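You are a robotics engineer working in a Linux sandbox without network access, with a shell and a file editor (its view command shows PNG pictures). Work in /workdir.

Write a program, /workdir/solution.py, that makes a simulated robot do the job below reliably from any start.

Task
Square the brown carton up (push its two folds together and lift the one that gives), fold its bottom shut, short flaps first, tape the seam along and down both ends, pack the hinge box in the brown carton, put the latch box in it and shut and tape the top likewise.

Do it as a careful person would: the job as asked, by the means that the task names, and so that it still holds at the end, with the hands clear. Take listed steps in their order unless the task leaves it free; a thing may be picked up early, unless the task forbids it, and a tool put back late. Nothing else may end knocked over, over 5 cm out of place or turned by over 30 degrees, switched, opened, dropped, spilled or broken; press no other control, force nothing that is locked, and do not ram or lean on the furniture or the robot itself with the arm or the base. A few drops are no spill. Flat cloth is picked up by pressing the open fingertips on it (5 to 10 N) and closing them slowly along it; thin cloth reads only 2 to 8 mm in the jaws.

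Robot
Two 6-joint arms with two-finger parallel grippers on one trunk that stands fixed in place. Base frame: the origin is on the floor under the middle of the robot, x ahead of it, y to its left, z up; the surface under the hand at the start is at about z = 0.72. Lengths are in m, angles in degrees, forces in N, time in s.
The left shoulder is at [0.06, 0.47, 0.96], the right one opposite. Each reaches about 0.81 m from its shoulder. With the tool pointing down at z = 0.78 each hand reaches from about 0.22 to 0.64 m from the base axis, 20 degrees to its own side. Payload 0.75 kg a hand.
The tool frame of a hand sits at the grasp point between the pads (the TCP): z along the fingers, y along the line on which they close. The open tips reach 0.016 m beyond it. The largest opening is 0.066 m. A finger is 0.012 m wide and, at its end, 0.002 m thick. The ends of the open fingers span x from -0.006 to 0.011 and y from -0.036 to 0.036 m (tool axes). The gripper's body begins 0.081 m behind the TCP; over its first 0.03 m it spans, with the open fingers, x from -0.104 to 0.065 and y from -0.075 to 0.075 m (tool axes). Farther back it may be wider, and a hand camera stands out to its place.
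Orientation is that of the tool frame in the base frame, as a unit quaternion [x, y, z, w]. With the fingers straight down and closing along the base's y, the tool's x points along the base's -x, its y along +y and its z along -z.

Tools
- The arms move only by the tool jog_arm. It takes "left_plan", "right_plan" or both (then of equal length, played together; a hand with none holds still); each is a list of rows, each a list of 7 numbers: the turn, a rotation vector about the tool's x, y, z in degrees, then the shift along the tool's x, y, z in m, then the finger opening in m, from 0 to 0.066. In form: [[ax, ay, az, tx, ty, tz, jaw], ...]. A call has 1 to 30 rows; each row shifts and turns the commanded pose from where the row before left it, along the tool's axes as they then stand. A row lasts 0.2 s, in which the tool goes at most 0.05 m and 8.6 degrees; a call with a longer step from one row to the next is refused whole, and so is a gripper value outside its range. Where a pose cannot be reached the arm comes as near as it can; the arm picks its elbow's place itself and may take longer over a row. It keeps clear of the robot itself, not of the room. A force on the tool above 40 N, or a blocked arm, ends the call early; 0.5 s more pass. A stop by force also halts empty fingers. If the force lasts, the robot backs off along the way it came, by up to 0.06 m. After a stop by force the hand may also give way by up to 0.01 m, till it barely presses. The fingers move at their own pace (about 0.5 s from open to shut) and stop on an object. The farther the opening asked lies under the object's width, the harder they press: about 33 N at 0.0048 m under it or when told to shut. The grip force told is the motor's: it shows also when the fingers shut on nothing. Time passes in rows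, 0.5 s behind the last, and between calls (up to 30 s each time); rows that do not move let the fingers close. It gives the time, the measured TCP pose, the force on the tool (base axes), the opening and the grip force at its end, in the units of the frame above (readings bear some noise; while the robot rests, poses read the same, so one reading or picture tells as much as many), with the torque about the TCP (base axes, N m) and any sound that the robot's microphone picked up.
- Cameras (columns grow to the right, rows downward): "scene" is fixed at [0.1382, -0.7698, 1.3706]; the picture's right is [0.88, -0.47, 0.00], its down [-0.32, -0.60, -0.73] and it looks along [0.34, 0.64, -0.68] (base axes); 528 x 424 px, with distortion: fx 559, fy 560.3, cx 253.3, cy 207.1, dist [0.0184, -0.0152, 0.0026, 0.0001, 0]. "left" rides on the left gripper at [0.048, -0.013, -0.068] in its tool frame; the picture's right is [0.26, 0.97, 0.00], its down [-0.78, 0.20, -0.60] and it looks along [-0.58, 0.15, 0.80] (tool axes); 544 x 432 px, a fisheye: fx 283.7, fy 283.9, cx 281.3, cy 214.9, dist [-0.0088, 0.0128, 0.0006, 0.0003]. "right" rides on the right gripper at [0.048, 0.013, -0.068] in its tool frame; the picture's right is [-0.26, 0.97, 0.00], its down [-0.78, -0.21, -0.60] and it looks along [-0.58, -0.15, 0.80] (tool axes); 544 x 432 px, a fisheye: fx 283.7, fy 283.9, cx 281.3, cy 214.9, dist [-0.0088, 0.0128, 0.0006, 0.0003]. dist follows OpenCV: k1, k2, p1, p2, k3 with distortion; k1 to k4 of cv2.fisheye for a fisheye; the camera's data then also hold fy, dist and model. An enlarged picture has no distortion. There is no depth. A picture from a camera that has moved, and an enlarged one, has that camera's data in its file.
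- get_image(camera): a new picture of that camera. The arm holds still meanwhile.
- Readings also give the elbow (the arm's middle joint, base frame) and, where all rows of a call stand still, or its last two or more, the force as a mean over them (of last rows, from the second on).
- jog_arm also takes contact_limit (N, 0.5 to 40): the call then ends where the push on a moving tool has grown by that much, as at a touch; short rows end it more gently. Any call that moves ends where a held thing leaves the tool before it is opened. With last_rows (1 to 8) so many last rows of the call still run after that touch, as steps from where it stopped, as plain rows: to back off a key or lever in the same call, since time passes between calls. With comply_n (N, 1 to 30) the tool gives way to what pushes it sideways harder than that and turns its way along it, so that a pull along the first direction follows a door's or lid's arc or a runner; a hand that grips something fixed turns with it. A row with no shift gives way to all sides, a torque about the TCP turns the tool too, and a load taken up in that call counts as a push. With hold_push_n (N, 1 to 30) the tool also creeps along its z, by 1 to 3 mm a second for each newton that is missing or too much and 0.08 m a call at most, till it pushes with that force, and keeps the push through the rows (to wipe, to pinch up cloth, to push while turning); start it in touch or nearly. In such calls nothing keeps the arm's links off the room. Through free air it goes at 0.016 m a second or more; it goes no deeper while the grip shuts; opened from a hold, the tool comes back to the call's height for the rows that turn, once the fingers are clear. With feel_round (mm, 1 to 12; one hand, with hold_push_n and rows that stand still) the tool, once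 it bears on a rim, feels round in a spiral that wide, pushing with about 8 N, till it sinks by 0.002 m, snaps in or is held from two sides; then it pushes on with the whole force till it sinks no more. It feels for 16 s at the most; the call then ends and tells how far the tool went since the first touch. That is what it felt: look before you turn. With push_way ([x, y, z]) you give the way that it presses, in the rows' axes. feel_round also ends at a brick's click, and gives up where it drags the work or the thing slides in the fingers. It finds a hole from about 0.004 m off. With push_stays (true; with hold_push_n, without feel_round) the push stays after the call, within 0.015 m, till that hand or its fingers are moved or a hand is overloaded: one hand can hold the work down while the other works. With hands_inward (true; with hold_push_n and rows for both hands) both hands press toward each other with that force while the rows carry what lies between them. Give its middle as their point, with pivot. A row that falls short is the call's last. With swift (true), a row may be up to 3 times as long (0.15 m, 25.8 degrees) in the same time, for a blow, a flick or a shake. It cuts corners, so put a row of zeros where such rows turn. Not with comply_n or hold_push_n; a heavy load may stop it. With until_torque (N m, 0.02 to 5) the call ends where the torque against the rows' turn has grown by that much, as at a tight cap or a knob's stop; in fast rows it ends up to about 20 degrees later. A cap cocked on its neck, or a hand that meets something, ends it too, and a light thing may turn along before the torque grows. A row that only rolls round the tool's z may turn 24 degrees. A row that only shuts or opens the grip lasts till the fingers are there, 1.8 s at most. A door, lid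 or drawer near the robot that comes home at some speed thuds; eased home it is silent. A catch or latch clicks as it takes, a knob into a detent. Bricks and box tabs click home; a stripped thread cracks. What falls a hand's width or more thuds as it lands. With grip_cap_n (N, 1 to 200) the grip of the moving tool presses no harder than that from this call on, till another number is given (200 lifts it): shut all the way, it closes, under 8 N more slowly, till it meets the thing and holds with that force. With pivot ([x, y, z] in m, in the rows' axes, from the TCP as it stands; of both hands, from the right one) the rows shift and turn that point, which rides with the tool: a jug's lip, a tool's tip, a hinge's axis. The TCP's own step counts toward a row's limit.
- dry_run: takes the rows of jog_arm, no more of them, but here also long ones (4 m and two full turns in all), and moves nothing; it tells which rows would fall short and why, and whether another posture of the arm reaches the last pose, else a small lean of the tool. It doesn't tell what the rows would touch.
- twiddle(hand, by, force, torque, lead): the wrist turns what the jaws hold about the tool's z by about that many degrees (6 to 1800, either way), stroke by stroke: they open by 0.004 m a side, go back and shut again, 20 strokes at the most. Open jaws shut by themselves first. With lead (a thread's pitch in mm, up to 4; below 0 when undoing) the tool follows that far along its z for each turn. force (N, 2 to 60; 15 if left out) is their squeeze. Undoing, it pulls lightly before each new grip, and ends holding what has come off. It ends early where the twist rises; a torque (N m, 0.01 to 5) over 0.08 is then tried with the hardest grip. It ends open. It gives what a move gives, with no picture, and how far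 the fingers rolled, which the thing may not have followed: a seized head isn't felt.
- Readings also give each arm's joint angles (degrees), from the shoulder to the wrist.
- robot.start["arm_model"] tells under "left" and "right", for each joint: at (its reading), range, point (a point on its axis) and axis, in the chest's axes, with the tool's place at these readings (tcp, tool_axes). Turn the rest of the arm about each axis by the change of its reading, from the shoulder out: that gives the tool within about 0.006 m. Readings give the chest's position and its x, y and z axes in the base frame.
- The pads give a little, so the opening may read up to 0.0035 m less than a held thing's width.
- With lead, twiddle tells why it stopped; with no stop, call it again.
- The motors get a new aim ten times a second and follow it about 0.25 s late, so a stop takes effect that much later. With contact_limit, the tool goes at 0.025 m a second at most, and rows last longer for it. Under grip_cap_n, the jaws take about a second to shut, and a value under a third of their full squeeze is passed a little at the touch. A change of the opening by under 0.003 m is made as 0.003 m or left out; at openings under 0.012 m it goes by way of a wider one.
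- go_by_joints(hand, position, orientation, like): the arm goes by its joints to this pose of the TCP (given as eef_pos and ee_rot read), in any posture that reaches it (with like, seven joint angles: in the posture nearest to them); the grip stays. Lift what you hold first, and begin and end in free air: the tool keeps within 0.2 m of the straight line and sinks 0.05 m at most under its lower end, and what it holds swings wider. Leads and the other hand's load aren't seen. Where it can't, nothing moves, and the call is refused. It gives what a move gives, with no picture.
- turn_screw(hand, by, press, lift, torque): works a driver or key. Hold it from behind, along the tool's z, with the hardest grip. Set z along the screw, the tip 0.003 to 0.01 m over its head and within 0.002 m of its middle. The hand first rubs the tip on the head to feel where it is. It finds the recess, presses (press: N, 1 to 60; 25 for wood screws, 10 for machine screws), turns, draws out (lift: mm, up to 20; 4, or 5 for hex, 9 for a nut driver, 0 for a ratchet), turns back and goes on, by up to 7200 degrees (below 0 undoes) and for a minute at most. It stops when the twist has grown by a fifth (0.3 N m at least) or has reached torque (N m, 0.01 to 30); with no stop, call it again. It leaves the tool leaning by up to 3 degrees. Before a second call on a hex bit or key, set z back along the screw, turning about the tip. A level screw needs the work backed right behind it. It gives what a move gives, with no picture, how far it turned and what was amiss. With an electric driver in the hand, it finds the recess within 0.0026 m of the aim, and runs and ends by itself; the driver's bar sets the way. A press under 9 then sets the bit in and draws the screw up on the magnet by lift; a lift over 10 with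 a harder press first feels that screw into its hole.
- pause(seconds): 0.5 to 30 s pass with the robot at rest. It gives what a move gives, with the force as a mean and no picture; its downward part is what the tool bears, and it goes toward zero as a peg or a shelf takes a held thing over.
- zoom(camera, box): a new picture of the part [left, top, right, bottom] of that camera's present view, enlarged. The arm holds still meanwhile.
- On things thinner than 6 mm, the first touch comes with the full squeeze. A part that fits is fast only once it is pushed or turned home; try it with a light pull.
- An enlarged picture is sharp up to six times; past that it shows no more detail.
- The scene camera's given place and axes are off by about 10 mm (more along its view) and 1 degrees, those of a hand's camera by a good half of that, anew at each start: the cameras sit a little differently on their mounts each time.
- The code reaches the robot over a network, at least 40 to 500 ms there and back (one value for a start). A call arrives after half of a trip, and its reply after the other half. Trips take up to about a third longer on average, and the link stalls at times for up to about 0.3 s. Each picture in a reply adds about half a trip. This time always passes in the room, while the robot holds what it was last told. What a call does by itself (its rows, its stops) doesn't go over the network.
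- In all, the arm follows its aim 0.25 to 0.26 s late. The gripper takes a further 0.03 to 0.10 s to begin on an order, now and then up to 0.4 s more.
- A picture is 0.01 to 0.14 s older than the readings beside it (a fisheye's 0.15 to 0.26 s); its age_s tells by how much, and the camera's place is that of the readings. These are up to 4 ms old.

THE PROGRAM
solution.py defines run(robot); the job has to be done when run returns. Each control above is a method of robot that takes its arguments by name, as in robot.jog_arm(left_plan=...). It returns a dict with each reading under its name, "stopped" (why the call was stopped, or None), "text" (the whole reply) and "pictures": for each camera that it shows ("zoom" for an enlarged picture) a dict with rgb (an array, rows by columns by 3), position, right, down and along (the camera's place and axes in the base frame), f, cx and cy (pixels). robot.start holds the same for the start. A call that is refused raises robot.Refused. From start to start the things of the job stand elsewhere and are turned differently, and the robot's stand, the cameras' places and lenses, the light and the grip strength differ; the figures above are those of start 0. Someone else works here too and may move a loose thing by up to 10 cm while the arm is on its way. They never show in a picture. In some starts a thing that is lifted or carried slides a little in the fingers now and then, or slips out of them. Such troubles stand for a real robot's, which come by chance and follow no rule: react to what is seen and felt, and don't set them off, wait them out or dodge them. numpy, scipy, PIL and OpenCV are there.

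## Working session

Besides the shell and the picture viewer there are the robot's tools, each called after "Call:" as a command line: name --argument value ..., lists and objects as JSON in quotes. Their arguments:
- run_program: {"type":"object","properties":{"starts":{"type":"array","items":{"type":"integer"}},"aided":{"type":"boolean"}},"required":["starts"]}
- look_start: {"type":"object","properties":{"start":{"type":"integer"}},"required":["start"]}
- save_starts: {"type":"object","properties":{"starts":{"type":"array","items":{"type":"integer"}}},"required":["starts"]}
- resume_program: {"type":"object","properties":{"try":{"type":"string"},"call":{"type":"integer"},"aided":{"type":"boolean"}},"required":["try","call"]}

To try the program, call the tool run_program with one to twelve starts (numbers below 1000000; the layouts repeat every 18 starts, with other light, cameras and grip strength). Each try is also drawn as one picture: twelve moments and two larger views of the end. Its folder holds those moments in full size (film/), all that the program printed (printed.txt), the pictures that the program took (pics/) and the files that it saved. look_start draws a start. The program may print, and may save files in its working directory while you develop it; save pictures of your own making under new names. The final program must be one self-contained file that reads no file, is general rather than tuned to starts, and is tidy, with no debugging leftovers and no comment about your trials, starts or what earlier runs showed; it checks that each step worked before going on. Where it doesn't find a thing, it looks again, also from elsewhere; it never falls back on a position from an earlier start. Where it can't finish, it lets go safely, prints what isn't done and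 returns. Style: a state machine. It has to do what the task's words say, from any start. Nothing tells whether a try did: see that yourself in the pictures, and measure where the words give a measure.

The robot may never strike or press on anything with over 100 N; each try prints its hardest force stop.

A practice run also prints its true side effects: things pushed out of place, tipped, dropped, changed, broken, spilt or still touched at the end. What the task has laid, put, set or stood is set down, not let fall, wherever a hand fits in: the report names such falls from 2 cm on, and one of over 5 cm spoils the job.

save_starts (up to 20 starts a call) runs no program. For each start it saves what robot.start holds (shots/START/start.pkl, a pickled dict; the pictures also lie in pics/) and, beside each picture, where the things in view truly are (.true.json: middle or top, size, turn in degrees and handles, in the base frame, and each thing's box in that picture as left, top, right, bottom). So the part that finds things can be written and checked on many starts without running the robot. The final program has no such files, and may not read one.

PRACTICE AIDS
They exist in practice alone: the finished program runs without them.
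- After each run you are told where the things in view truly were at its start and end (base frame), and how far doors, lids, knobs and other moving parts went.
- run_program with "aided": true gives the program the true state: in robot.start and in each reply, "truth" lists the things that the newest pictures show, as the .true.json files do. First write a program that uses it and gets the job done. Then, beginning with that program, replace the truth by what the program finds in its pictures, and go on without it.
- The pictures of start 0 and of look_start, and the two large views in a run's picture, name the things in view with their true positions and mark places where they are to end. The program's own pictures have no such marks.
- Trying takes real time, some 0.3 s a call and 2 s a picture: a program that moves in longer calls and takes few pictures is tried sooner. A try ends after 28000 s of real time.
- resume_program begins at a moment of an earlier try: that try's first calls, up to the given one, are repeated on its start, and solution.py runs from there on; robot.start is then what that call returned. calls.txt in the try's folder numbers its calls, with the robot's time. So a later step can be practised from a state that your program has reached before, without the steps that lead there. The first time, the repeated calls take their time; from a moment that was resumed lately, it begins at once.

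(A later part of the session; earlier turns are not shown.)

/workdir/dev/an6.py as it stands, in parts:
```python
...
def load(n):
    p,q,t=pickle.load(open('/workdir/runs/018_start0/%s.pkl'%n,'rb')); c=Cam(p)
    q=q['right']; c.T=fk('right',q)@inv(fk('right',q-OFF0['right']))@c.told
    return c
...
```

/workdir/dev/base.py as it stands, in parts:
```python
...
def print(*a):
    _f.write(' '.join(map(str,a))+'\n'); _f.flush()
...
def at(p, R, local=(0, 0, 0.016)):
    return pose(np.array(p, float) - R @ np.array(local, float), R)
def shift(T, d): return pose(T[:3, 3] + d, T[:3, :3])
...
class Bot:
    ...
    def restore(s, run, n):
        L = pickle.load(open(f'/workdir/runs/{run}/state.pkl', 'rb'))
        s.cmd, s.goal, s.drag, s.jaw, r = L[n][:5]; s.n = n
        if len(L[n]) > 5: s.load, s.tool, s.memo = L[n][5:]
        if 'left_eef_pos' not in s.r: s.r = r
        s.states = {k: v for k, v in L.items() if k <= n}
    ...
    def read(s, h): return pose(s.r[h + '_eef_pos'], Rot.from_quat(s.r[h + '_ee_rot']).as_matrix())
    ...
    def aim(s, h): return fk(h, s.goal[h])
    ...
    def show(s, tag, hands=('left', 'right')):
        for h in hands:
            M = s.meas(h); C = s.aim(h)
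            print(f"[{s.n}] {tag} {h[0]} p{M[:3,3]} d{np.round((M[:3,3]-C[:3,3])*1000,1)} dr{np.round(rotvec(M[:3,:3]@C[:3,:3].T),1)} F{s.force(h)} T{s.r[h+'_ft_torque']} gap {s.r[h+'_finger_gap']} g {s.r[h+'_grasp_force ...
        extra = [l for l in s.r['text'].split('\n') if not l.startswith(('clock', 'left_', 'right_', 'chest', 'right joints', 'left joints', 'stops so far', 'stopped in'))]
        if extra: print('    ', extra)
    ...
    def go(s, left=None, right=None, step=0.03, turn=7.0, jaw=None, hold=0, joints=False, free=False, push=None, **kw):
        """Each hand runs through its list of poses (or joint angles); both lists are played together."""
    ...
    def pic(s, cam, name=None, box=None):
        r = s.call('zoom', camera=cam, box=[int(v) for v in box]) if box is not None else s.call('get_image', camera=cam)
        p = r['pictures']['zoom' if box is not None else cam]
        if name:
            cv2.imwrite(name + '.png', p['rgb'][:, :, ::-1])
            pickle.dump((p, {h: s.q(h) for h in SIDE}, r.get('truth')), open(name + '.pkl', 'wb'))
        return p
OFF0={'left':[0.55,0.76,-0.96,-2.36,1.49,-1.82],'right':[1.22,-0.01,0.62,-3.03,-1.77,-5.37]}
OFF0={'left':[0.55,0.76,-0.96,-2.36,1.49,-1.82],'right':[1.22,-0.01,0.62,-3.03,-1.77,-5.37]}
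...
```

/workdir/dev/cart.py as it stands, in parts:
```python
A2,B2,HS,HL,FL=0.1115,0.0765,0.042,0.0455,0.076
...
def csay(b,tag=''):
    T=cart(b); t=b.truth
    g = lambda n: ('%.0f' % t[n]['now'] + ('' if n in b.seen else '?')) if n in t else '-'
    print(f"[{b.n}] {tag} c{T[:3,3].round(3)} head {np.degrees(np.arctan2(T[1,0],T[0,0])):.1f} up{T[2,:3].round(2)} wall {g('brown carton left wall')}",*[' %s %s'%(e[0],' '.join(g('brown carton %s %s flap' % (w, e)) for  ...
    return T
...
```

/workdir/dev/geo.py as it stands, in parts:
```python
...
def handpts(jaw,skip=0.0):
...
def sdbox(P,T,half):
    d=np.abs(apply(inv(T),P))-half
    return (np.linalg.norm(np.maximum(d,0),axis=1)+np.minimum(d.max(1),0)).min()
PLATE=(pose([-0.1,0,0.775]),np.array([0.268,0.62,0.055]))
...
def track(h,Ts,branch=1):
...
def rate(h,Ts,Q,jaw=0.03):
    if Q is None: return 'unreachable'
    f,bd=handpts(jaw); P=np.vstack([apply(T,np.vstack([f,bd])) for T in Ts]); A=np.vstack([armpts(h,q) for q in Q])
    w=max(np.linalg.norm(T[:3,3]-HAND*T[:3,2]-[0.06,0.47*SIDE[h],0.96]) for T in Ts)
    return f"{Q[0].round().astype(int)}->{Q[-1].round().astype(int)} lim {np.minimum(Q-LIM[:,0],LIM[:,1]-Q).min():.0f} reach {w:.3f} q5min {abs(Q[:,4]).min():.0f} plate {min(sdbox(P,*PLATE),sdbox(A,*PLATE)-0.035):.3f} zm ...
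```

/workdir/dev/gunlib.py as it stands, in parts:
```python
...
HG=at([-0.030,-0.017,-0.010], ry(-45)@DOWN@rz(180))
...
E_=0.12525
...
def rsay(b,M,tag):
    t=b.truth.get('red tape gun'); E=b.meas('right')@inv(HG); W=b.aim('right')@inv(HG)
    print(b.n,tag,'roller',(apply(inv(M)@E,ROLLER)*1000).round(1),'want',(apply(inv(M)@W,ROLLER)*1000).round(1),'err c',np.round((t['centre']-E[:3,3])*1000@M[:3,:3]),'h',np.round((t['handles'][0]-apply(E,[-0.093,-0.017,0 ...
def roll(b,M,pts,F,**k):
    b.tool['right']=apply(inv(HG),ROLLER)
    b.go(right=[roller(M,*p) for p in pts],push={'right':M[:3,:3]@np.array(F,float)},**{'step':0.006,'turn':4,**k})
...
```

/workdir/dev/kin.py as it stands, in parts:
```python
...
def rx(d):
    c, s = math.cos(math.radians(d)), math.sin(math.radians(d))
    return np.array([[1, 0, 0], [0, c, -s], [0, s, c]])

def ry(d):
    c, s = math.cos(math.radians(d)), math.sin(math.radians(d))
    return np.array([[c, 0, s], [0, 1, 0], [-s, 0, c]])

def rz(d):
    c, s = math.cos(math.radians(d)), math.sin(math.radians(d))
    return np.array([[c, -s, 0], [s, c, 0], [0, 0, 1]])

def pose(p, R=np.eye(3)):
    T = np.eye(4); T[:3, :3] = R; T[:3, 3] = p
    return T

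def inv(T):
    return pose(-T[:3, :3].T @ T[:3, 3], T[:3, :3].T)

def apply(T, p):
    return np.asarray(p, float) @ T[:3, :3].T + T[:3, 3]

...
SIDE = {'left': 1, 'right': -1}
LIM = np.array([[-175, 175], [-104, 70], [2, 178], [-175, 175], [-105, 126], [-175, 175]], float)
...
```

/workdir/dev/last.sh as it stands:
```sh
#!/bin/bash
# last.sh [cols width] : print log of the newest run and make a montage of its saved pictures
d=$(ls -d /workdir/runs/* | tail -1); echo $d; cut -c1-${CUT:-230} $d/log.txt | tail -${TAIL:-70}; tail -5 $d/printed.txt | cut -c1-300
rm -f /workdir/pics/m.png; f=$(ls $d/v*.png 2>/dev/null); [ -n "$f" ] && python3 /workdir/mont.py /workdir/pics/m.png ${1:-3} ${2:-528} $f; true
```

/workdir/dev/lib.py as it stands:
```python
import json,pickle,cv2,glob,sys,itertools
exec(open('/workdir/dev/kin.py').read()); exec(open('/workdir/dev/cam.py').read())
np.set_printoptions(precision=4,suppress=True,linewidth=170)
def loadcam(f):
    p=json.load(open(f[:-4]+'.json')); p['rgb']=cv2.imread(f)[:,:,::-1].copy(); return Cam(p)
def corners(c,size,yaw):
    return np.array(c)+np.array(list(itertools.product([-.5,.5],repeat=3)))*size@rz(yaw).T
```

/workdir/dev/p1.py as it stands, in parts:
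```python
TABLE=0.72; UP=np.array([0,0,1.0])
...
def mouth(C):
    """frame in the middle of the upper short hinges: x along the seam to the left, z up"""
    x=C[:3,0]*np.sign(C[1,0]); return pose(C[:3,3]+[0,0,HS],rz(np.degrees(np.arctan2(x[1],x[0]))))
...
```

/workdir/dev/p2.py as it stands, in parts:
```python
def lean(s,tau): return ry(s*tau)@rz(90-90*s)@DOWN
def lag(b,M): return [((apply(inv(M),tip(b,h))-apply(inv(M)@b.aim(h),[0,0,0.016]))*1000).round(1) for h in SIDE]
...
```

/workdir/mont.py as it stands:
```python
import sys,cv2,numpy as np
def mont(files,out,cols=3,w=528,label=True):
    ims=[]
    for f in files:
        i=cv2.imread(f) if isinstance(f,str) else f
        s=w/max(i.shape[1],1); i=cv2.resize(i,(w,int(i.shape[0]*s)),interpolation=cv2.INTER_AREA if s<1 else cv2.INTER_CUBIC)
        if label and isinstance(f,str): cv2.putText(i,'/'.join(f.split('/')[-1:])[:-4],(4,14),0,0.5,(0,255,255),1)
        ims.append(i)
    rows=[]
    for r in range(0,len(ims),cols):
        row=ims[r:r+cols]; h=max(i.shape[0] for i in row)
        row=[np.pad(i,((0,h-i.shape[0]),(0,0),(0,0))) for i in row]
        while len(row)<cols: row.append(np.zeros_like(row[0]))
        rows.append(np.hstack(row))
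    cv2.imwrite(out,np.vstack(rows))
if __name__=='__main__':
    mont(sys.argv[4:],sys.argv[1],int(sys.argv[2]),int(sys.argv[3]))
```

View /workdir/pics/m.png

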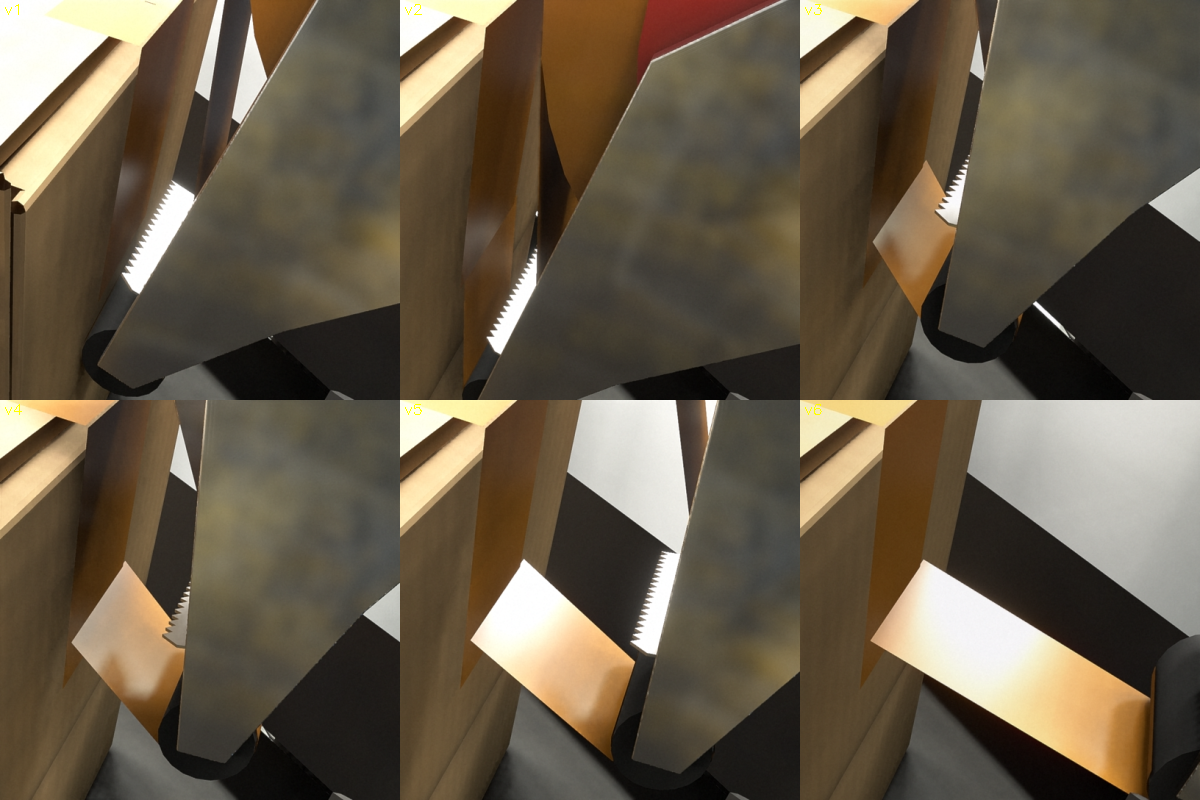

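```bash
cd /workdir/dev; cat > x4.py <<'E'
from geo import *
L=pickle.load(open(f'../runs/049_start0/state.pkl','rb'))
for n in (121,123,125,126,127,129):
    cmd,goal,drag,jaw,r=L[n][:5]
    print(n,r['right_joint angles'],goal['right'].round(),r['right_eef_pos'],cmd['right'][:3,3],r['right_elbow'],r['left_elbow'],r['left_eef_pos'],r['right_wrist_force'])
print(L[127][4]['text'][-900:])
E
python3 x4.py; ls ../runs/049_start0/film
```

```text
121 [95.4, 57.0, 0.0, 41.8, -63.3, 98.5, 40.8] [ 96.  51.  40. -57.  93.  42.] [0.1853, 0.0821, 0.9442] [0.1733 0.0977 1.0004] [0.0331, -0.1868, 1.073] [0.2279, 0.2908, 1.1432] [0.357, -0.0467, 0.9071] [-2.6, -2.0, -1.2]
123 [95.4, 57.1, 0.0, 41.2, -63.3, 98.5, 41.5] [ 97.  57.  41. -66.  97.  36.] [0.1851, 0.083, 0.9462] [0.1829 0.0857 0.964 ] [0.033, -0.1869, 1.0729] [0.2281, 0.2908, 1.143] [0.3572, -0.0466, 0.9068] [2.8, -21.5, -3.6]
125 [95.4, 57.3, 0.0, 40.7, -63.3, 98.7, 41.5] [ 97.  57.  41. -66.  97.  36.] [0.1849, 0.0838, 0.9467] [0.1829 0.0857 0.964 ] [0.0331, -0.187, 1.072] [0.2639, 0.331, 1.141] [0.3341, 0.054, 0.8707] [2.0, -17.9, -3.4]
126 [95.4, 57.3, 0.0, 40.7, -63.3, 98.7, 41.5] [ 97.  57.  41. -66.  97.  36.] [0.1849, 0.0838, 0.9467] [0.1829 0.0857 0.964 ] [0.0331, -0.187, 1.072] [0.2639, 0.331, 1.141] [0.3341, 0.054, 0.8707] [2.0, -17.9, -3.4]
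127 [94.5, 54.5, 0.0, 48.5, -60.0, 95.2, 46.9] [ 96.  54.  49. -63.  93.  42.] [0.19, 0.0733, 0.9253] [0.19   0.0733 0.9253] [0.0378, -0.1919, 1.086] [0.2639, 0.331, 1.141] [0.3338, 0.0544, 0.8698] [1.5, -13.8, -4.3]
129 [92.1, 36.3, 0.0, 63.8, -55.5, 85.9, 54.8] [ 93.  37.  66. -58.  83.  51.] [0.2053, 0.051, 1.0001] [0.2089 0.0465 1.0134] [0.0519, -0.2439, 1.1661] [0.2639, 0.331, 1.141] [0.3337, 0.0543, 0.8699] [-1.8, 20.4, -4.7]
.288, -0.51]
left_wrist_force: [0.0, -0.3, 0.4]
left_ft_torque: [0.05, -0.02, 0.06]
left_finger_gap: 0.066
left_grasp_force: 0.0
left_joint angles: [34.2, 42.5, 0.0, 91.5, 76.2, 78.0, 43.5]
left_elbow: [0.2639, 0.331, 1.141]
right_eef_pos: [0.19, 0.0733, 0.9253]
right_ee_rot: [-0.376, 0.768, -0.294, 0.426]
right_wrist_force: [1.5, -13.8, -4.3]
right_ft_torque: [0.37, 0.4, 0.15]
right_finger_gap: 0.0218
right_grasp_force: 32.7
right_joint angles: [94.5, 54.5, 0.0, 48.5, -60.0, 95.2, 46.9]
right_elbow: [0.0378, -0.1919, 1.086]
right joints allow a turn about the tool's z of: [130.0, -220.0]
chest position: [-0.0001, -0.0002, 0.9599]
chest axes: [[1.0, 0.0, 0.0], [0.0, 1.0, 0.0], [0.0, 0.0, 1.0]]
stops so far: 1, the hardest at 40 N
stopped in row 4 (right hand): the force on the tool passed its limit at 40 N (the readings are from after the stop); the commanded pose is now the measured one
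00_232s.png
01_247s.png
02_247s.png
03_261s.png
04_261s.png
05_277s.png
06_277s.png
07_286s.png
08_286s.png
09_302s.png
10_302s.png
11_302s.png
```

View /workdir/runs/049_start0/film.png

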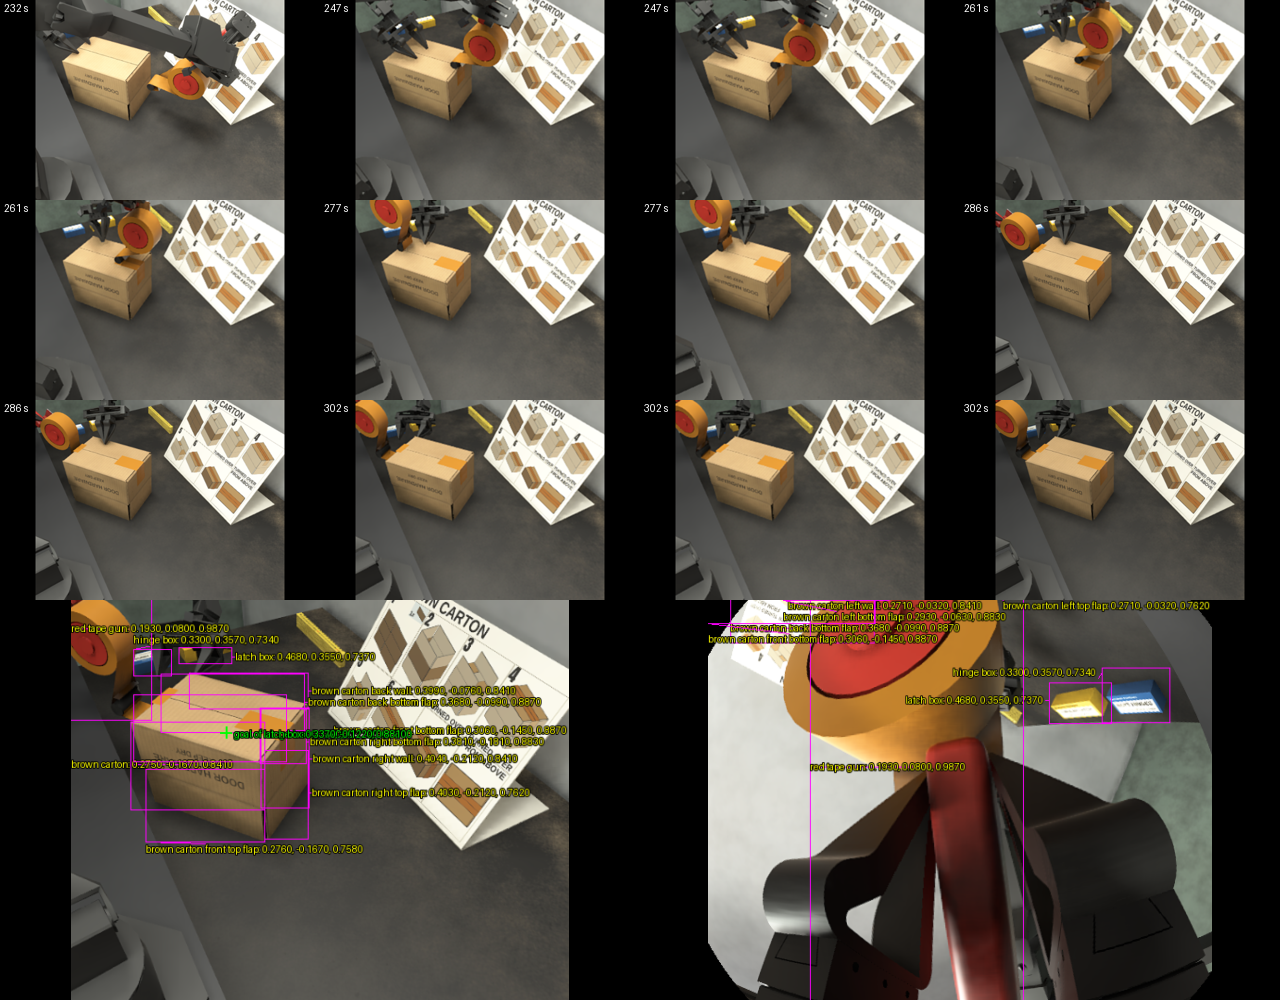

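```bash
cd /workdir/dev; sed -i "s/s.cmd, s.goal, s.drag, s.jaw, r = L\[n\]\[:5\]; s.n = n/Ln = pickle.loads(pickle.dumps(L[n])); s.cmd, s.goal, s.drag, s.jaw, r = Ln[:5]; s.n = n/; s/if len(L\[n\]) > 5: s.load, s.tool, s.memo = L\[n\]\[5:\]/if len(Ln) > 5: s.load, s.tool, s.memo = Ln[5:]/" base.py
cat > x1.py <<'E'
def run(robot):
    b=Bot(robot,OFF0); b.restore('048_start0',121); b.pic('scene'); M=mouth(csay(b,'start'))
    for p,F in [((E_,-0.054,48),-4),((E_,-0.062,44),-4),((E_,-0.064,40),-4),((E_,-0.064,36),-4),((E_+0.004,-0.064,32),-4),((E_+0.012,-0.064,28),-4),((E_+0.03,-0.05,30),0),((E_+0.04,-0.02,25),0),((E_+0.04,0.02,15),0),((E_+0.04,0.05,0),0),((E_+0.04,0.08,0),0),((E_+0.04,0.12,0),0)]:
        roll(b,M,[p],[F,0,0]); rsay(b,M,p)
        if p[1] in(-0.02,0.12): b.pic('left','v%d'%b.n)
E
./mk.sh cam.py cart.py p1.py p2.py gunlib.py x1.py
```

```text
(no output)
```

Call:
resume_program --try "048_start0" --call 121 --aided true

```text
start 0: the program ran to its end; ended at 307 s after 15 calls; force stops 0; side effects: pk carton back bottom is still touched; pk gun is still touched; picture: runs/050_start0/film.png
truly, at the start (base frame, m): brown carton middle [0.32, -0.135, 0.722], turned -90.0 degrees; hinge box middle [0.394, 0.201, 0.734], turned -170.0 degrees; brown carton inside top [0.28, -0.135, 0.798], turned -90.0 degrees; latch box middle [0.444, 0.1, 0.737], turned 175.0 degrees; brown carton left wall middle [0.32, -0.1, 0.728], turned to 2.0 degrees (shut 90.0, open 0.0); brown carton left top flap middle [0.4, -0.1, 0.728], turned to 0.0 degrees (shut 90.0, open 0.0); brown carton left bottom flap middle [0.24, -0.1, 0.728], turned to 0.0 degrees (shut 90.0, open 0.0); brown carton front top flap middle [0.404, -0.135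, 0.722], turned to 0.0 degrees (shut 90.0, open 0.0); brown carton front bottom flap middle [0.236, -0.135, 0.722], turned to 0.0 degrees (shut 90.0, open 0.0); brown carton back wall middle [0.32, -0.285, 0.731], turned to 178.0 degrees (shut 90.0, open 0.0); brown carton back top flap middle [0.404, -0.285, 0.731], turned to 0.0 degrees (shut 90.0, open 0.0); brown carton back bottom flap middle [0.236, -0.285, 0.731], turned to 0.0 degrees (shut 90.0, open 0.0); brown carton right wall middle [0.32, -0.32, 0.724], turned to 2.0 degrees (shut 90.0, open 0.0); brown carton right top flap middle [0.4, -0.32, 0.724], turned to -0.0 degrees (shut 90.0, open 0.0); brown carton right bottom flap middle [0.24, -0.32, 0.724], turned to -0.0 degrees (shut 90.0, open 0.0); leaflet middle [0.699, -0.21, 0.853], turned -90.0 degrees
truly, at the end (base frame, m): brown carton middle [0.267, -0.163, 0.841], turned -54.0 degrees; hinge box middle [0.33, 0.357, 0.734], turned -180.0 degrees; brown carton inside top [0.33, -0.118, 0.881], turned -54.0 degrees; latch box middle [0.468, 0.355, 0.737], turned -180.0 degrees; brown carton back bottom flap middle [0.361, -0.096, 0.887], turned to 90.4 degrees (shut 90.0, open 0.0); brown carton left bottom flap middle [0.287, -0.058, 0.883], turned to 90.5 degrees (shut 90.0, open 0.0); red tape gun middle [0.265, -0.02, 1.137], turned 89.0 degrees; brown carton back wall middle [0.392, -0.073, 0.841], turned to 90.2 degrees (shut 90.0, open 0.0); brown carton left wall middle [0.265, -0.027, 0.841], turned to 89.8 degrees (shut 90.0, open 0.0); brown carton front bottom flap middle [0.298, -0.141, 0.887], turned to 90.2 degrees (shut 90.0, open 0.0); brown carton right bottom flap middle [0.373, -0.178, 0.883], turned to 90.5 degrees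 (shut 90.0, open 0.0); brown carton left top flap middle [0.265, -0.028, 0.761], turned to 0.0 degrees (shut 90.0, open 0.0); brown carton right wall middle [0.395, -0.209, 0.841], turned to 89.8 degrees (shut 90.0, open 0.0); brown carton front top flap middle [0.268, -0.162, 0.758], turned to 1.8 degrees (shut 90.0, open 0.0); brown carton right top flap middle [0.395, -0.209, 0.761], turned to -0.0 degrees (shut 90.0, open 0.0); leaflet middle [0.699, -0.21, 0.853], turned -90.0 degrees
truly, parts that move: brown carton left wall turns from 90 (shut) to 0 (open) degrees: 2 at the start, 2 to 89.9 on the way, 89.8 at the end; brown carton left top flap turns from 90 (shut) to 0 (open) degrees: 0 at the start, 0 to 0 on the way, 0 at the end; brown carton left bottom flap turns from 90 (shut) to 0 (open) degrees: 0 at the start, 0 to 90.5 on the way, 90.5 at the end; brown carton front top flap turns from 90 (shut) to 0 (open) degrees: 0 at the start, 0 to 2.4 on the way, 1.8 at the end; brown carton front bottom flap turns from 90 (shut) to 0 (open) degrees: 0 at the start, 0 to 90.2 on the way, 90.2 at the end; brown carton back wall turns from 90 (shut) to 0 (open) degrees: 178 at the start, 90.2 to 178 on the way, 90.2 at the end; brown carton back top flap turns from 90 (shut) to 0 (open) degrees: 0 at the start, -0.7 to 0 on the way, -0.2 at the end; brown carton back bottom flap turns from 90 (shut) to 0 (open) degrees: 0 at the start, 0 to 90.4 on the way, 90.4 at the end
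```

```bash
cd /workdir; dev/last.sh 2 400
```

```text
/workdir/runs/050_start0
[122] start c[ 0.329 -0.118  0.841] head 125.8 up[-0. -0. -1.] wall 90  b 90 90 90 90  t 0 -0 2 -1 FL [-2.  2. 30.] FR [-3. -2. -2.] 
123 (0.12525, -0.054, 48) roller [116.7   0.3 -60.6] want [125.3  -0.  -54. ] err c [ 2. -5. -5.] h [-0. -2.  0.] gap 0.022 T [-0.07 -0.43 -0.2 ] c [  0.  -0. -42.] 
124 (0.12525, -0.062, 44) roller [119.    0.4 -64.5] want [125.3  -0.  -62. ] err c [ 3. -5. -4.] h [ 0. -2. -1.] gap 0.022 T [-0.02 -0.13 -0.25] c [  0.  -0. -42.] 
125 (0.12525, -0.064, 40) roller [124.3  -0.2 -64. ] want [125.3  -0.  -64. ] err c [ 3. -4. -5.] h [ 1. -2. -0.] gap 0.022 T [-0.05 -0.26 -0.22] c [  0.  -0. -42.] 
126 (0.12525, -0.064, 36) roller [129.3  -1.1 -62.6] want [125.3  -0.  -64. ] err c [ 3. -4. -4.] h [-0. -2. -1.] gap 0.022 T [-0.01 -0.44 -0.23] c [  0.  -0. -42.] 
127 (0.12925, -0.064, 32) roller [133.4  -1.9 -61.1] want [129.3  -0.  -64. ] err c [ 3. -4. -5.] h [ 0. -3. -1.] gap 0.022 T [-0.02 -0.43 -0.25] c [  0.  -0. -42.] 
128 (0.13725, -0.064, 28) roller [136.9  -3.2 -59.8] want [137.3  -0.  -64. ] err c [ 3. -3. -4.] h [ 0. -3. -1.] gap 0.0221 T [ 0.06 -0.29 -0.26] c [  0.  -0. -42.] 
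129 (0.15525, -0.05, 30) roller [148.9   0.2 -54.9] want [155.3  -0.  -50. ] err c [ 3. -4. -5.] h [ 0. -3. -1.] gap 0.022 T [-0.06 -0.4   0.2 ] c [  0.  -0. -42.] 
130 (0.16525, -0.02, 25) roller [159.5  -0.5 -28. ] want [165.3  -0.  -20. ] err c [ 4. -3. -5.] h [ 1. -3. -2.] gap 0.0218 T [-0.09 -0.13 -0.04] c [  0.  -0. -42.] 
132 (0.16525, 0.02, 15) roller [159.5   0.8  10.4] want [165.3  -0.   20. ] err c [ 4. -4. -4.] h [ 2. -2. -1.] gap 0.0218 T [ 0.06  0.02 -0.19] c [  0.  -0. -42.] 
      ~ 133 heard: snap
133 (0.16525, 0.05, 0) roller [161.    0.1  42.3] want [165.2   0.   50. ] err c [ 5. -4. -3.] h [ 2. -2. -2.] gap 0.0218 T [ 0.15  0.14 -0.19] c [  0.  -0. -42.] 
134 (0.16525, 0.08, 0) roller [159.8  -1.8  76. ] want [165.2   0.   80. ] err c [ 6. -3. -2.] h [ 2. -2. -1.] gap 0.0218 T [-0.22 -0.19  0.12] c [  0.  -0. -42.] 
135 (0.16525, 0.12, 0) roller [160.1  -1.6 114.3] want [165.3  -0.  120. ] err c [ 6. -4. -3.] h [ 3. -2. -1.] gap 0.0218 T [-0.26 -0.15  0.1 ] c [  0.  -0. -42.] 
```

View /workdir/pics/m.png

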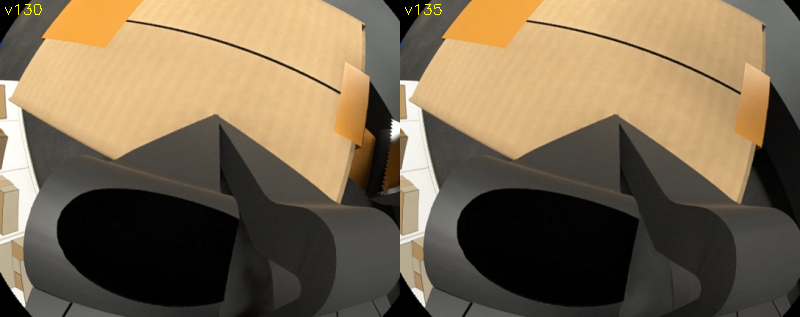

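```bash
cd /workdir/dev; cat >> p2.py <<'E'
WALL=A2+0.00175; TALL=0.1705
def flip_poses(K,th,gap=0.0,h0=0.107,lift=None):
    t=np.radians(th); c,s=np.cos(t),abs(np.sin(t))
    z=max(h0*c,-(TALL-0.002-h0)*c)+(B2+0.002)*s+(0.016*min(1,min(abs(th),180-abs(th))/8) if lift is None else lift)
    tau=14*c
    R=K@at([-WALL-gap-0.007*abs(np.sin(np.radians(tau))),0,z],rx(th)@ry(tau)@aim([1,0,0],[0,-1,0]),[0.0025,0,0.016])
    L=K@at([WALL+gap+0.005,0,z],rx(30)@lean(1,48),[0.0025,0,0.016])
    return L,R
def flip(b,M):
    K=pose([*M[:2,3],TABLE],M[:3,:3]); x=K[:3,0]
    L,R=flip_poses(K,0,0.025)
    b.go(left=[shift(L,[0,0,0.12]),L],right=[shift(R,[0,0,0.14]),R],joints=True,jaw={'left':0,'right':0.066},free=True); b.show('pre')
    L,R=flip_poses(K,0,0.002); b.go(left=L,right=R,step=0.008,free=True)
    L,R=flip_poses(K,0); b.go(left=[L]*3,right=[R]*3,push={'left':-12*x,'right':12*x}); csay(b,'squeezed'); print(*lag(b,M))
    for A in ((-1,-8,-20,-35,-50),(-65,-80,-90),(-100,-115,-130),(-145,-160,-172),(-180,)):
        P=[flip_poses(K,a,lift=0.012 if a==-1 else None) for a in A]
        b.go(left=[p[0] for p in P],right=[p[1] for p in P],step=0.012,turn=5); T=csay(b,A[-1]); print(*lag(b,M),np.degrees(np.arctan2(T[:3,2]@K[:3,1],-T[2,2])).round(1))
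        if A[-1]==-90: b.pic('scene','v2')
    L,R=flip_poses(K,-180,0.03); b.go(left=[flip_poses(K,-180)[0]]*2+[L],right=[flip_poses(K,-180)[1]]*2+[R],push={'left':[0,0,0],'right':[0,0,0]},step=0.01); csay(b,'free')
    b.go(left=shift(L,[0,0,0.18]),right=shift(R,[0,0,0.18]))
E
cat >> gunlib.py <<'E'
def drop_gun(b,G):
    T=G@HG
    b.go(right=[shift(T,[0,0,0.15])],joints=True,step=0.025); b.go(right=shift(T,[0,0,0.015]),step=0.015); b.go(right=T,step=0.004)
    b.memo['carryright']=([0,0,0],[0,0,0]); b.go(right=[T,T]); b.go(jaw={'right':0.06},hold=3)
    b.go(right=[G@shift(HG,[-0.012,0,0.012]),G@shift(HG,[-0.02,0,0.06]),G@shift(HG,[-0.02,0,0.16])],step=0.02); b.pic('right'); print(b.truth['red tape gun'])
E
cat > x3.py <<'E'
from geo import *
exec(open('p1.py').read()); exec(open('p2.py').read()); exec(open('gunlib.py').read())
for c,hd in (((0.328,-0.118),126),((0.345,-0.13),122),((0.33,-0.11),132)):
  K=pose([*c,0.72],rz(hd)); P=[flip_poses(K,0,0.025,lift=0.14),flip_poses(K,0,0.025)]+[flip_poses(K,a) for a in np.arange(0,-181,-15)]+[flip_poses(K,-180,0.03),flip_poses(K,-180,0.03,lift=0.18)]
  for i,h in enumerate(SIDE):
    Ts=[p[i] for p in P]; Q=track(h,Ts); print(h,rate(h,Ts,Q,0.066*i),Q.min(0).round(),Q.max(0).round())
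E
python3 x3.py
```

```text
left [ 64   4 119  75  12 134]->[ 64   4 121  82  12 128] lim 17 reach 0.362 q5min 12 plate -0.035 zmin 0.760 [ 63.   4. 118.  75.  12.  48.] [ 64.  35. 125. 158.  33. 134.]
right [  8  35  86  63 105  52]->[   8   35   85   63  106 -128] lim 9 reach 0.504 q5min 93 plate 0.198 zmin 0.739 [   8.   35.   79.   59.   93. -146.] [ 12.  61.  95.  71. 107.  52.]
left [ 59   8 114  73  20 131]->[ 59   8 116  77  19 127] lim 33 reach 0.384 q5min 19 plate -0.004 zmin 0.760 [ 59.   8. 113.  73.  19.  57.] [ 59.  37. 120. 142.  32. 131.]
right [  5  34  88  63 104  51]->[   5   34   87   63  104 -129] lim 10 reach 0.498 q5min 92 plate 0.207 zmin 0.739 [   5.   34.   81.   60.   92. -147.] [  9.  60.  97.  72. 106.  51.]
left [ 69   3 120  55   3 161]->[ 69   3 122  76   3 140] lim -55 reach 0.356 q5min 3 plate -0.049 zmin 0.760 [ 67.   3. 119. -16. -32. 140.] [ 69.  34. 126.  76.   3. 230.]
right [ 11  41  74  63 110  56]->[  11   42   73   62  111 -124] lim 5 reach 0.537 q5min 98 plate 0.212 zmin 0.739 [  11.   41.   67.   58.   98. -142.] [ 15.  65.  85.  70. 112.  56.]
```

```bash
cd /workdir/dev; cat > x3.py <<'E'
from geo import *
exec(open('p1.py').read()); exec(open('p2.py').read()); exec(open('gunlib.py').read())
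f,bd=handpts(0,0.02)
for c,hd in (((0.328,-0.118),126),((0.33,-0.11),132)):
  K=pose([*c,0.72],rz(hd))
  for phi in (0,30,55):
   for tau in (35,48):
    for ro in (0,180):
     Ts=[K@at([WALL+0.005+g,0,z],rx(phi)@lean(1,tau)@rz(ro),[0.0025,0,0.016]) for g,z in ((0.025,0.25),(0.025,0.1),(0,0.1),(0,0.15),(0,0.06),(0.03,0.06))]
     print(phi,tau,ro,rate('left',Ts,track('left',Ts),0),(apply(inv(K)@Ts[2],bd)[:,0].min()-WALL).round(3))
E
python3 x3.py
```

```text
0 35 0 [  73    9  101  -18   38 -149]->[ 74  29 113 -69  12 -95] lim 26 reach 0.428 q5min 12 plate -0.029 zmin 0.775 -0.003
0 35 180 [ 73   9 100 -18  39  30]->[ 74  29 112 -65  12  81] lim 37 reach 0.433 q5min 12 plate -0.011 zmin 0.775 -0.025
0 48 0 [  75    5  113  -46   22 -122]->[  76   31  121 -137   24  -26] lim 36 reach 0.384 q5min 15 plate -0.042 zmin 0.768 0.02
0 48 180 [ 75   5 112 -44  23  56]->[  76   31  120 -135   23  152] lim 23 reach 0.388 q5min 15 plate -0.022 zmin 0.774 0.008
30 35 0 [ 60   7 109  42  31 166]->[ 61  31 118 114  22  88] lim 9 reach 0.401 q5min 20 plate -0.018 zmin 0.775 -0.003
30 35 180 [ 60   7 107  42  31 -14]->[ 60  31 117 112  22 -90] lim 36 reach 0.405 q5min 20 plate 0.007 zmin 0.775 -0.025
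30 48 0 [ 64   4 119  73  12 137]->[ 64  33 125 159  33  48] lim 16 reach 0.362 q5min 12 plate -0.035 zmin 0.759 0.02
30 48 180 [ 64   4 118  70  13 -40]->[  64   32  124  157   32 -131] lim 18 reach 0.365 q5min 13 plate -0.009 zmin 0.769 0.008
55 35 0 [ 52  11 113  84  44 136]->[ 52  39 116 114  49  93] lim 28 reach 0.398 q5min 44 plate -0.008 zmin 0.753 -0.003
55 35 180 [ 51  12 112  83  45 -44]->[ 51  39 116 113  49 -86] lim 28 reach 0.401 q5min 45 plate 0.021 zmin 0.758 -0.025
55 48 0 [ 56   8 123 112  34 112]->[ 56  40 124 140  54  74] lim 28 reach 0.367 q5min 34 plate -0.031 zmin 0.742 0.02
55 48 180 [ 56   8 122 111  34 -67]->[  56   40  123  139   54 -106] lim 28 reach 0.369 q5min 34 plate 0.004 zmin 0.748 0.008
0 35 0 [  77    9  100  -25   41 -137]->[ 77  30 112 -68  17 -89] lim 37 reach 0.432 q5min 17 plate -0.029 zmin 0.775 -0.003
0 35 180 [ 76  10  99 -24  42  42]->[ 77  30 111 -65  18  89] lim 37 reach 0.437 q5min 18 plate -0.023 zmin 0.775 -0.025
0 48 0 [  79    6  111  -52   29 -109]->[  80   32  119 -120   27  -35] lim 36 reach 0.390 q5min 22 plate -0.052 zmin 0.768 0.02
0 48 180 [ 79   7 110 -51  30  69]->[  80   31  119 -118   26  143] lim 32 reach 0.394 q5min 22 plate -0.033 zmin 0.774 0.008
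30 35 0 [ 64   5 111  34  25 180]->[ 64  30 120 133  18  77] lim -5 reach 0.392 q5min 14 plate -0.028 zmin 0.775 -0.003
30 35 180 [ 64   6 110  34  25   0]->[  64   30  119  131   18 -101] lim 37 reach 0.396 q5min 15 plate -0.010 zmin 0.775 -0.025
30 48 0 [ 69   3 120  48   4 168]->[ 69  32 126  -5 -33 220] lim -55 reach 0.356 q5min 4 plate -0.050 zmin 0.759 0.02
30 48 180 [ 68   3 119  44   5  -9]->[ 69  32 125  -6 -32  41] lim 36 reach 0.358 q5min 5 plate -0.022 zmin 0.769 0.008
55 35 0 [ 55   8 118  91  36 134]->[ 55  38 121 127  47  87] lim 30 reach 0.379 q5min 36 plate -0.024 zmin 0.753 -0.003
55 35 180 [ 55   9 117  90  37 -45]->[ 55  38 120 126  47 -92] lim 30 reach 0.382 q5min 37 plate 0.003 zmin 0.758 -0.025
55 48 0 [ 61   6 126 127  27 102]->[ 61  40 126 154  55  69] lim 21 reach 0.353 q5min 27 plate -0.045 zmin 0.742 0.02
55 48 180 [ 60   6 125 125  28 -76]->[  61   39  126  153   54 -110] lim 22 reach 0.355 q5min 28 plate -0.014 zmin 0.748 0.008
```

```bash
cd /workdir/dev; cat > x3.py <<'E'
from geo import *
exec(open('p1.py').read()); exec(open('p2.py').read()); exec(open('gunlib.py').read())
f,bd=handpts(0,0.02); P=np.vstack([f,bd]); out=[]
for phi in range(0,91,10):
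   for tau in range(35,71,5):
    for ro in range(0,360,15):
     sc=[]
     for c,hd in (((0.335,-0.125),124),((0.33,-0.12),128)):
      K=pose([*c,0.72],rz(hd))
      Ts=[K@at([WALL+0.005+g,0,z],rx(phi)@lean(1,tau)@rz(ro),[0.0025,0,0.016]) for g,z in ((0,0.15),(0,0.062),(0.012,0.062))]
      Q=track('left',Ts); W=np.vstack([apply(T,P) for T in Ts])
      sc.append([sdbox(W,*PLATE),W[:,2].min()-0.725,apply(inv(K)@Ts[0],bd)[:,0].min()-WALL,abs(Q[:,4]).min()/800,np.minimum(Q-LIM[:,0],LIM[:,1]-Q).min()/600])
     sc=np.min(sc,0); out.append((sc.min(),phi,tau,ro,sc.round(3)))
out.sort(key=lambda o:-o[0])
for o in out[:10]: print(o)
E
python3 x3.py
```

```text
(np.float64(0.015783879793876743), 60, 45, 120, array([0.017, 0.016, 0.016, 0.057, 0.042]))
(np.float64(0.01563619068745281), 50, 45, 105, array([0.016, 0.023, 0.016, 0.044, 0.048]))
(np.float64(0.015541021195336846), 60, 45, 300, array([0.016, 0.026, 0.018, 0.056, 0.022]))
(np.float64(0.015305772721429158), 50, 45, 300, array([0.015, 0.035, 0.018, 0.044, 0.026]))
(np.float64(0.014215509044292031), 60, 50, 210, array([0.014, 0.017, 0.016, 0.057, 0.042]))
(np.float64(0.014189980171824648), 70, 45, 255, array([0.015, 0.014, 0.016, 0.069, 0.014]))
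(np.float64(0.012746096295901455), 60, 50, 150, array([0.013, 0.014, 0.016, 0.058, 0.042]))
(np.float64(0.011986496333617855), 60, 50, 165, array([0.013, 0.015, 0.012, 0.058, 0.042]))
(np.float64(0.011960678118654769), 60, 45, 135, array([0.016, 0.015, 0.012, 0.057, 0.042]))
(np.float64(0.011960678118654713), 50, 45, 135, array([0.013, 0.029, 0.012, 0.044, 0.048]))
```

```bash
cd /workdir/dev; python3 - <<'E'
from lay import L
print(L[0]['leaflet'])
print([(s,L[s]['leaflet']['centre'][:2],L[s]['leaflet']['yaw']) for s in range(18) if 'leaflet' in L[s]])
print(set(n for s in L for n in L[s] if 'carton' not in n))
E
python3 lay.py | cut -c1-150
```

```text
{'name': 'leaflet', 'centre': [0.699, -0.21, 0.853], 'size': [0.42, 0.193, 0.265], 'yaw': -90.0, 'tilt': 0, 'foot_top_z': [0.72, 0.985], 'box': [-44, 218, 204, 426]}
[(0, [0.699, -0.21], -90.0), (1, [0.709, -0.19], -104.0), (2, [0.733, -0.05], -82.0), (3, [0.702, -0.236], -101.0), (4, [0.699, -0.21], -90.0), (7, [0.731, -0.306], -92.0), (9, [0.751, -0.267], -91.0), (10, [0.716, -0.256], -89.0), (11, [0.694, -0.255], -97.0), (13, [0.737, -0.224], -99.0), (14, [0.786, -0.133], -93.0), (16, [0.749, -0.16], -90.0), (17, [0.713, -0.085], -83.0)]
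{'hinge box', 'latch box', 'folding rule', 'leaflet', 'red tape gun'}
0: C(0.32,-0.21,-90) hinge b(0.39,0.20,-170) latch b(0.44,0.10,175) leaflet(0.70,-0.21,-90) 
1: C(0.45,-0.21,-95) hinge b(0.26,0.11,26) latch b(0.46,0.14,-142) leaflet(0.71,-0.19,-104) red tap(0.39,-0.47,16) 
2: C(0.45,-0.14,-63) hinge b(0.29,0.15,-122) latch b(0.49,0.17,62) red tap(0.50,-0.40,3) leaflet(0.73,-0.05,-82) 
3: C(0.42,-0.28,-82) hinge b(0.35,0.05,33) latch b(0.49,0.14,-133) red tap(0.42,-0.61,-9) leaflet(0.70,-0.24,-101) 
4: C(0.32,-0.21,-90) hinge b(0.29,0.21,125) latch b(0.48,0.16,-110) leaflet(0.70,-0.21,-90) folding(0.73,0.26,-92) 
5: C(0.37,-0.21,-90) hinge b(0.29,0.06,-35) latch b(0.28,0.20,-126) red tap(0.40,-0.56,10) 
6: C(0.42,-0.26,-90) hinge b(0.41,0.12,110) latch b(0.56,0.01,130) red tap(0.45,-0.61,10) 
7: hinge b(0.35,0.10,70) latch b(0.46,0.12,69) leaflet(0.73,-0.31,-92) 
8: C(0.45,-0.08,-69) hinge b(0.32,0.32,80) latch b(0.42,0.20,-90) 
9: C(0.39,-0.22,-77) hinge b(0.40,0.04,64) latch b(0.52,0.06,-109) leaflet(0.75,-0.27,-91) 
10: C(0.32,-0.13,-81) hinge b(0.29,0.14,69) latch b(0.58,0.05,-109) leaflet(0.72,-0.26,-89) 
11: C(0.29,-0.13,-81) hinge b(0.23,0.20,72) latch b(0.40,0.18,-114) leaflet(0.69,-0.26,-97) red tap(0.38,-0.52,36) 
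12: C(0.48,-0.30,-72) hinge b(0.38,0.11,-113) latch b(0.34,-0.03,-12) red tap(0.45,-0.62,22) 
13: C(0.43,-0.28,-116) hinge b(0.30,0.11,-67) latch b(0.44,0.08,-69) leaflet(0.74,-0.22,-99) red tap(0.37,-0.62,-2) 
14: C(0.39,-0.20,-86) hinge b(0.33,0.21,45) latch b(0.46,0.12,118) red tap(0.50,-0.53,20) leaflet(0.79,-0.13,-93) 
15: C(0.48,-0.12,-96) hinge b(0.29,0.20,-111) latch b(0.48,0.15,143) 
16: C(0.44,-0.14,-94) hinge b(0.35,0.20,77) latch b(0.26,0.23,85) leaflet(0.75,-0.16,-90) 
17: C(0.36,-0.06,-112) hinge b(0.45,0.21,82) latch b(0.56,0.33,-9) leaflet(0.71,-0.09,-83) 
```

```bash
cd /workdir; python3 mont.py pics/m.png 6 300 $(for s in $(seq 0 17); do echo shots/$s/pics/000_scene.png; done)
```

```text
(no output)
```

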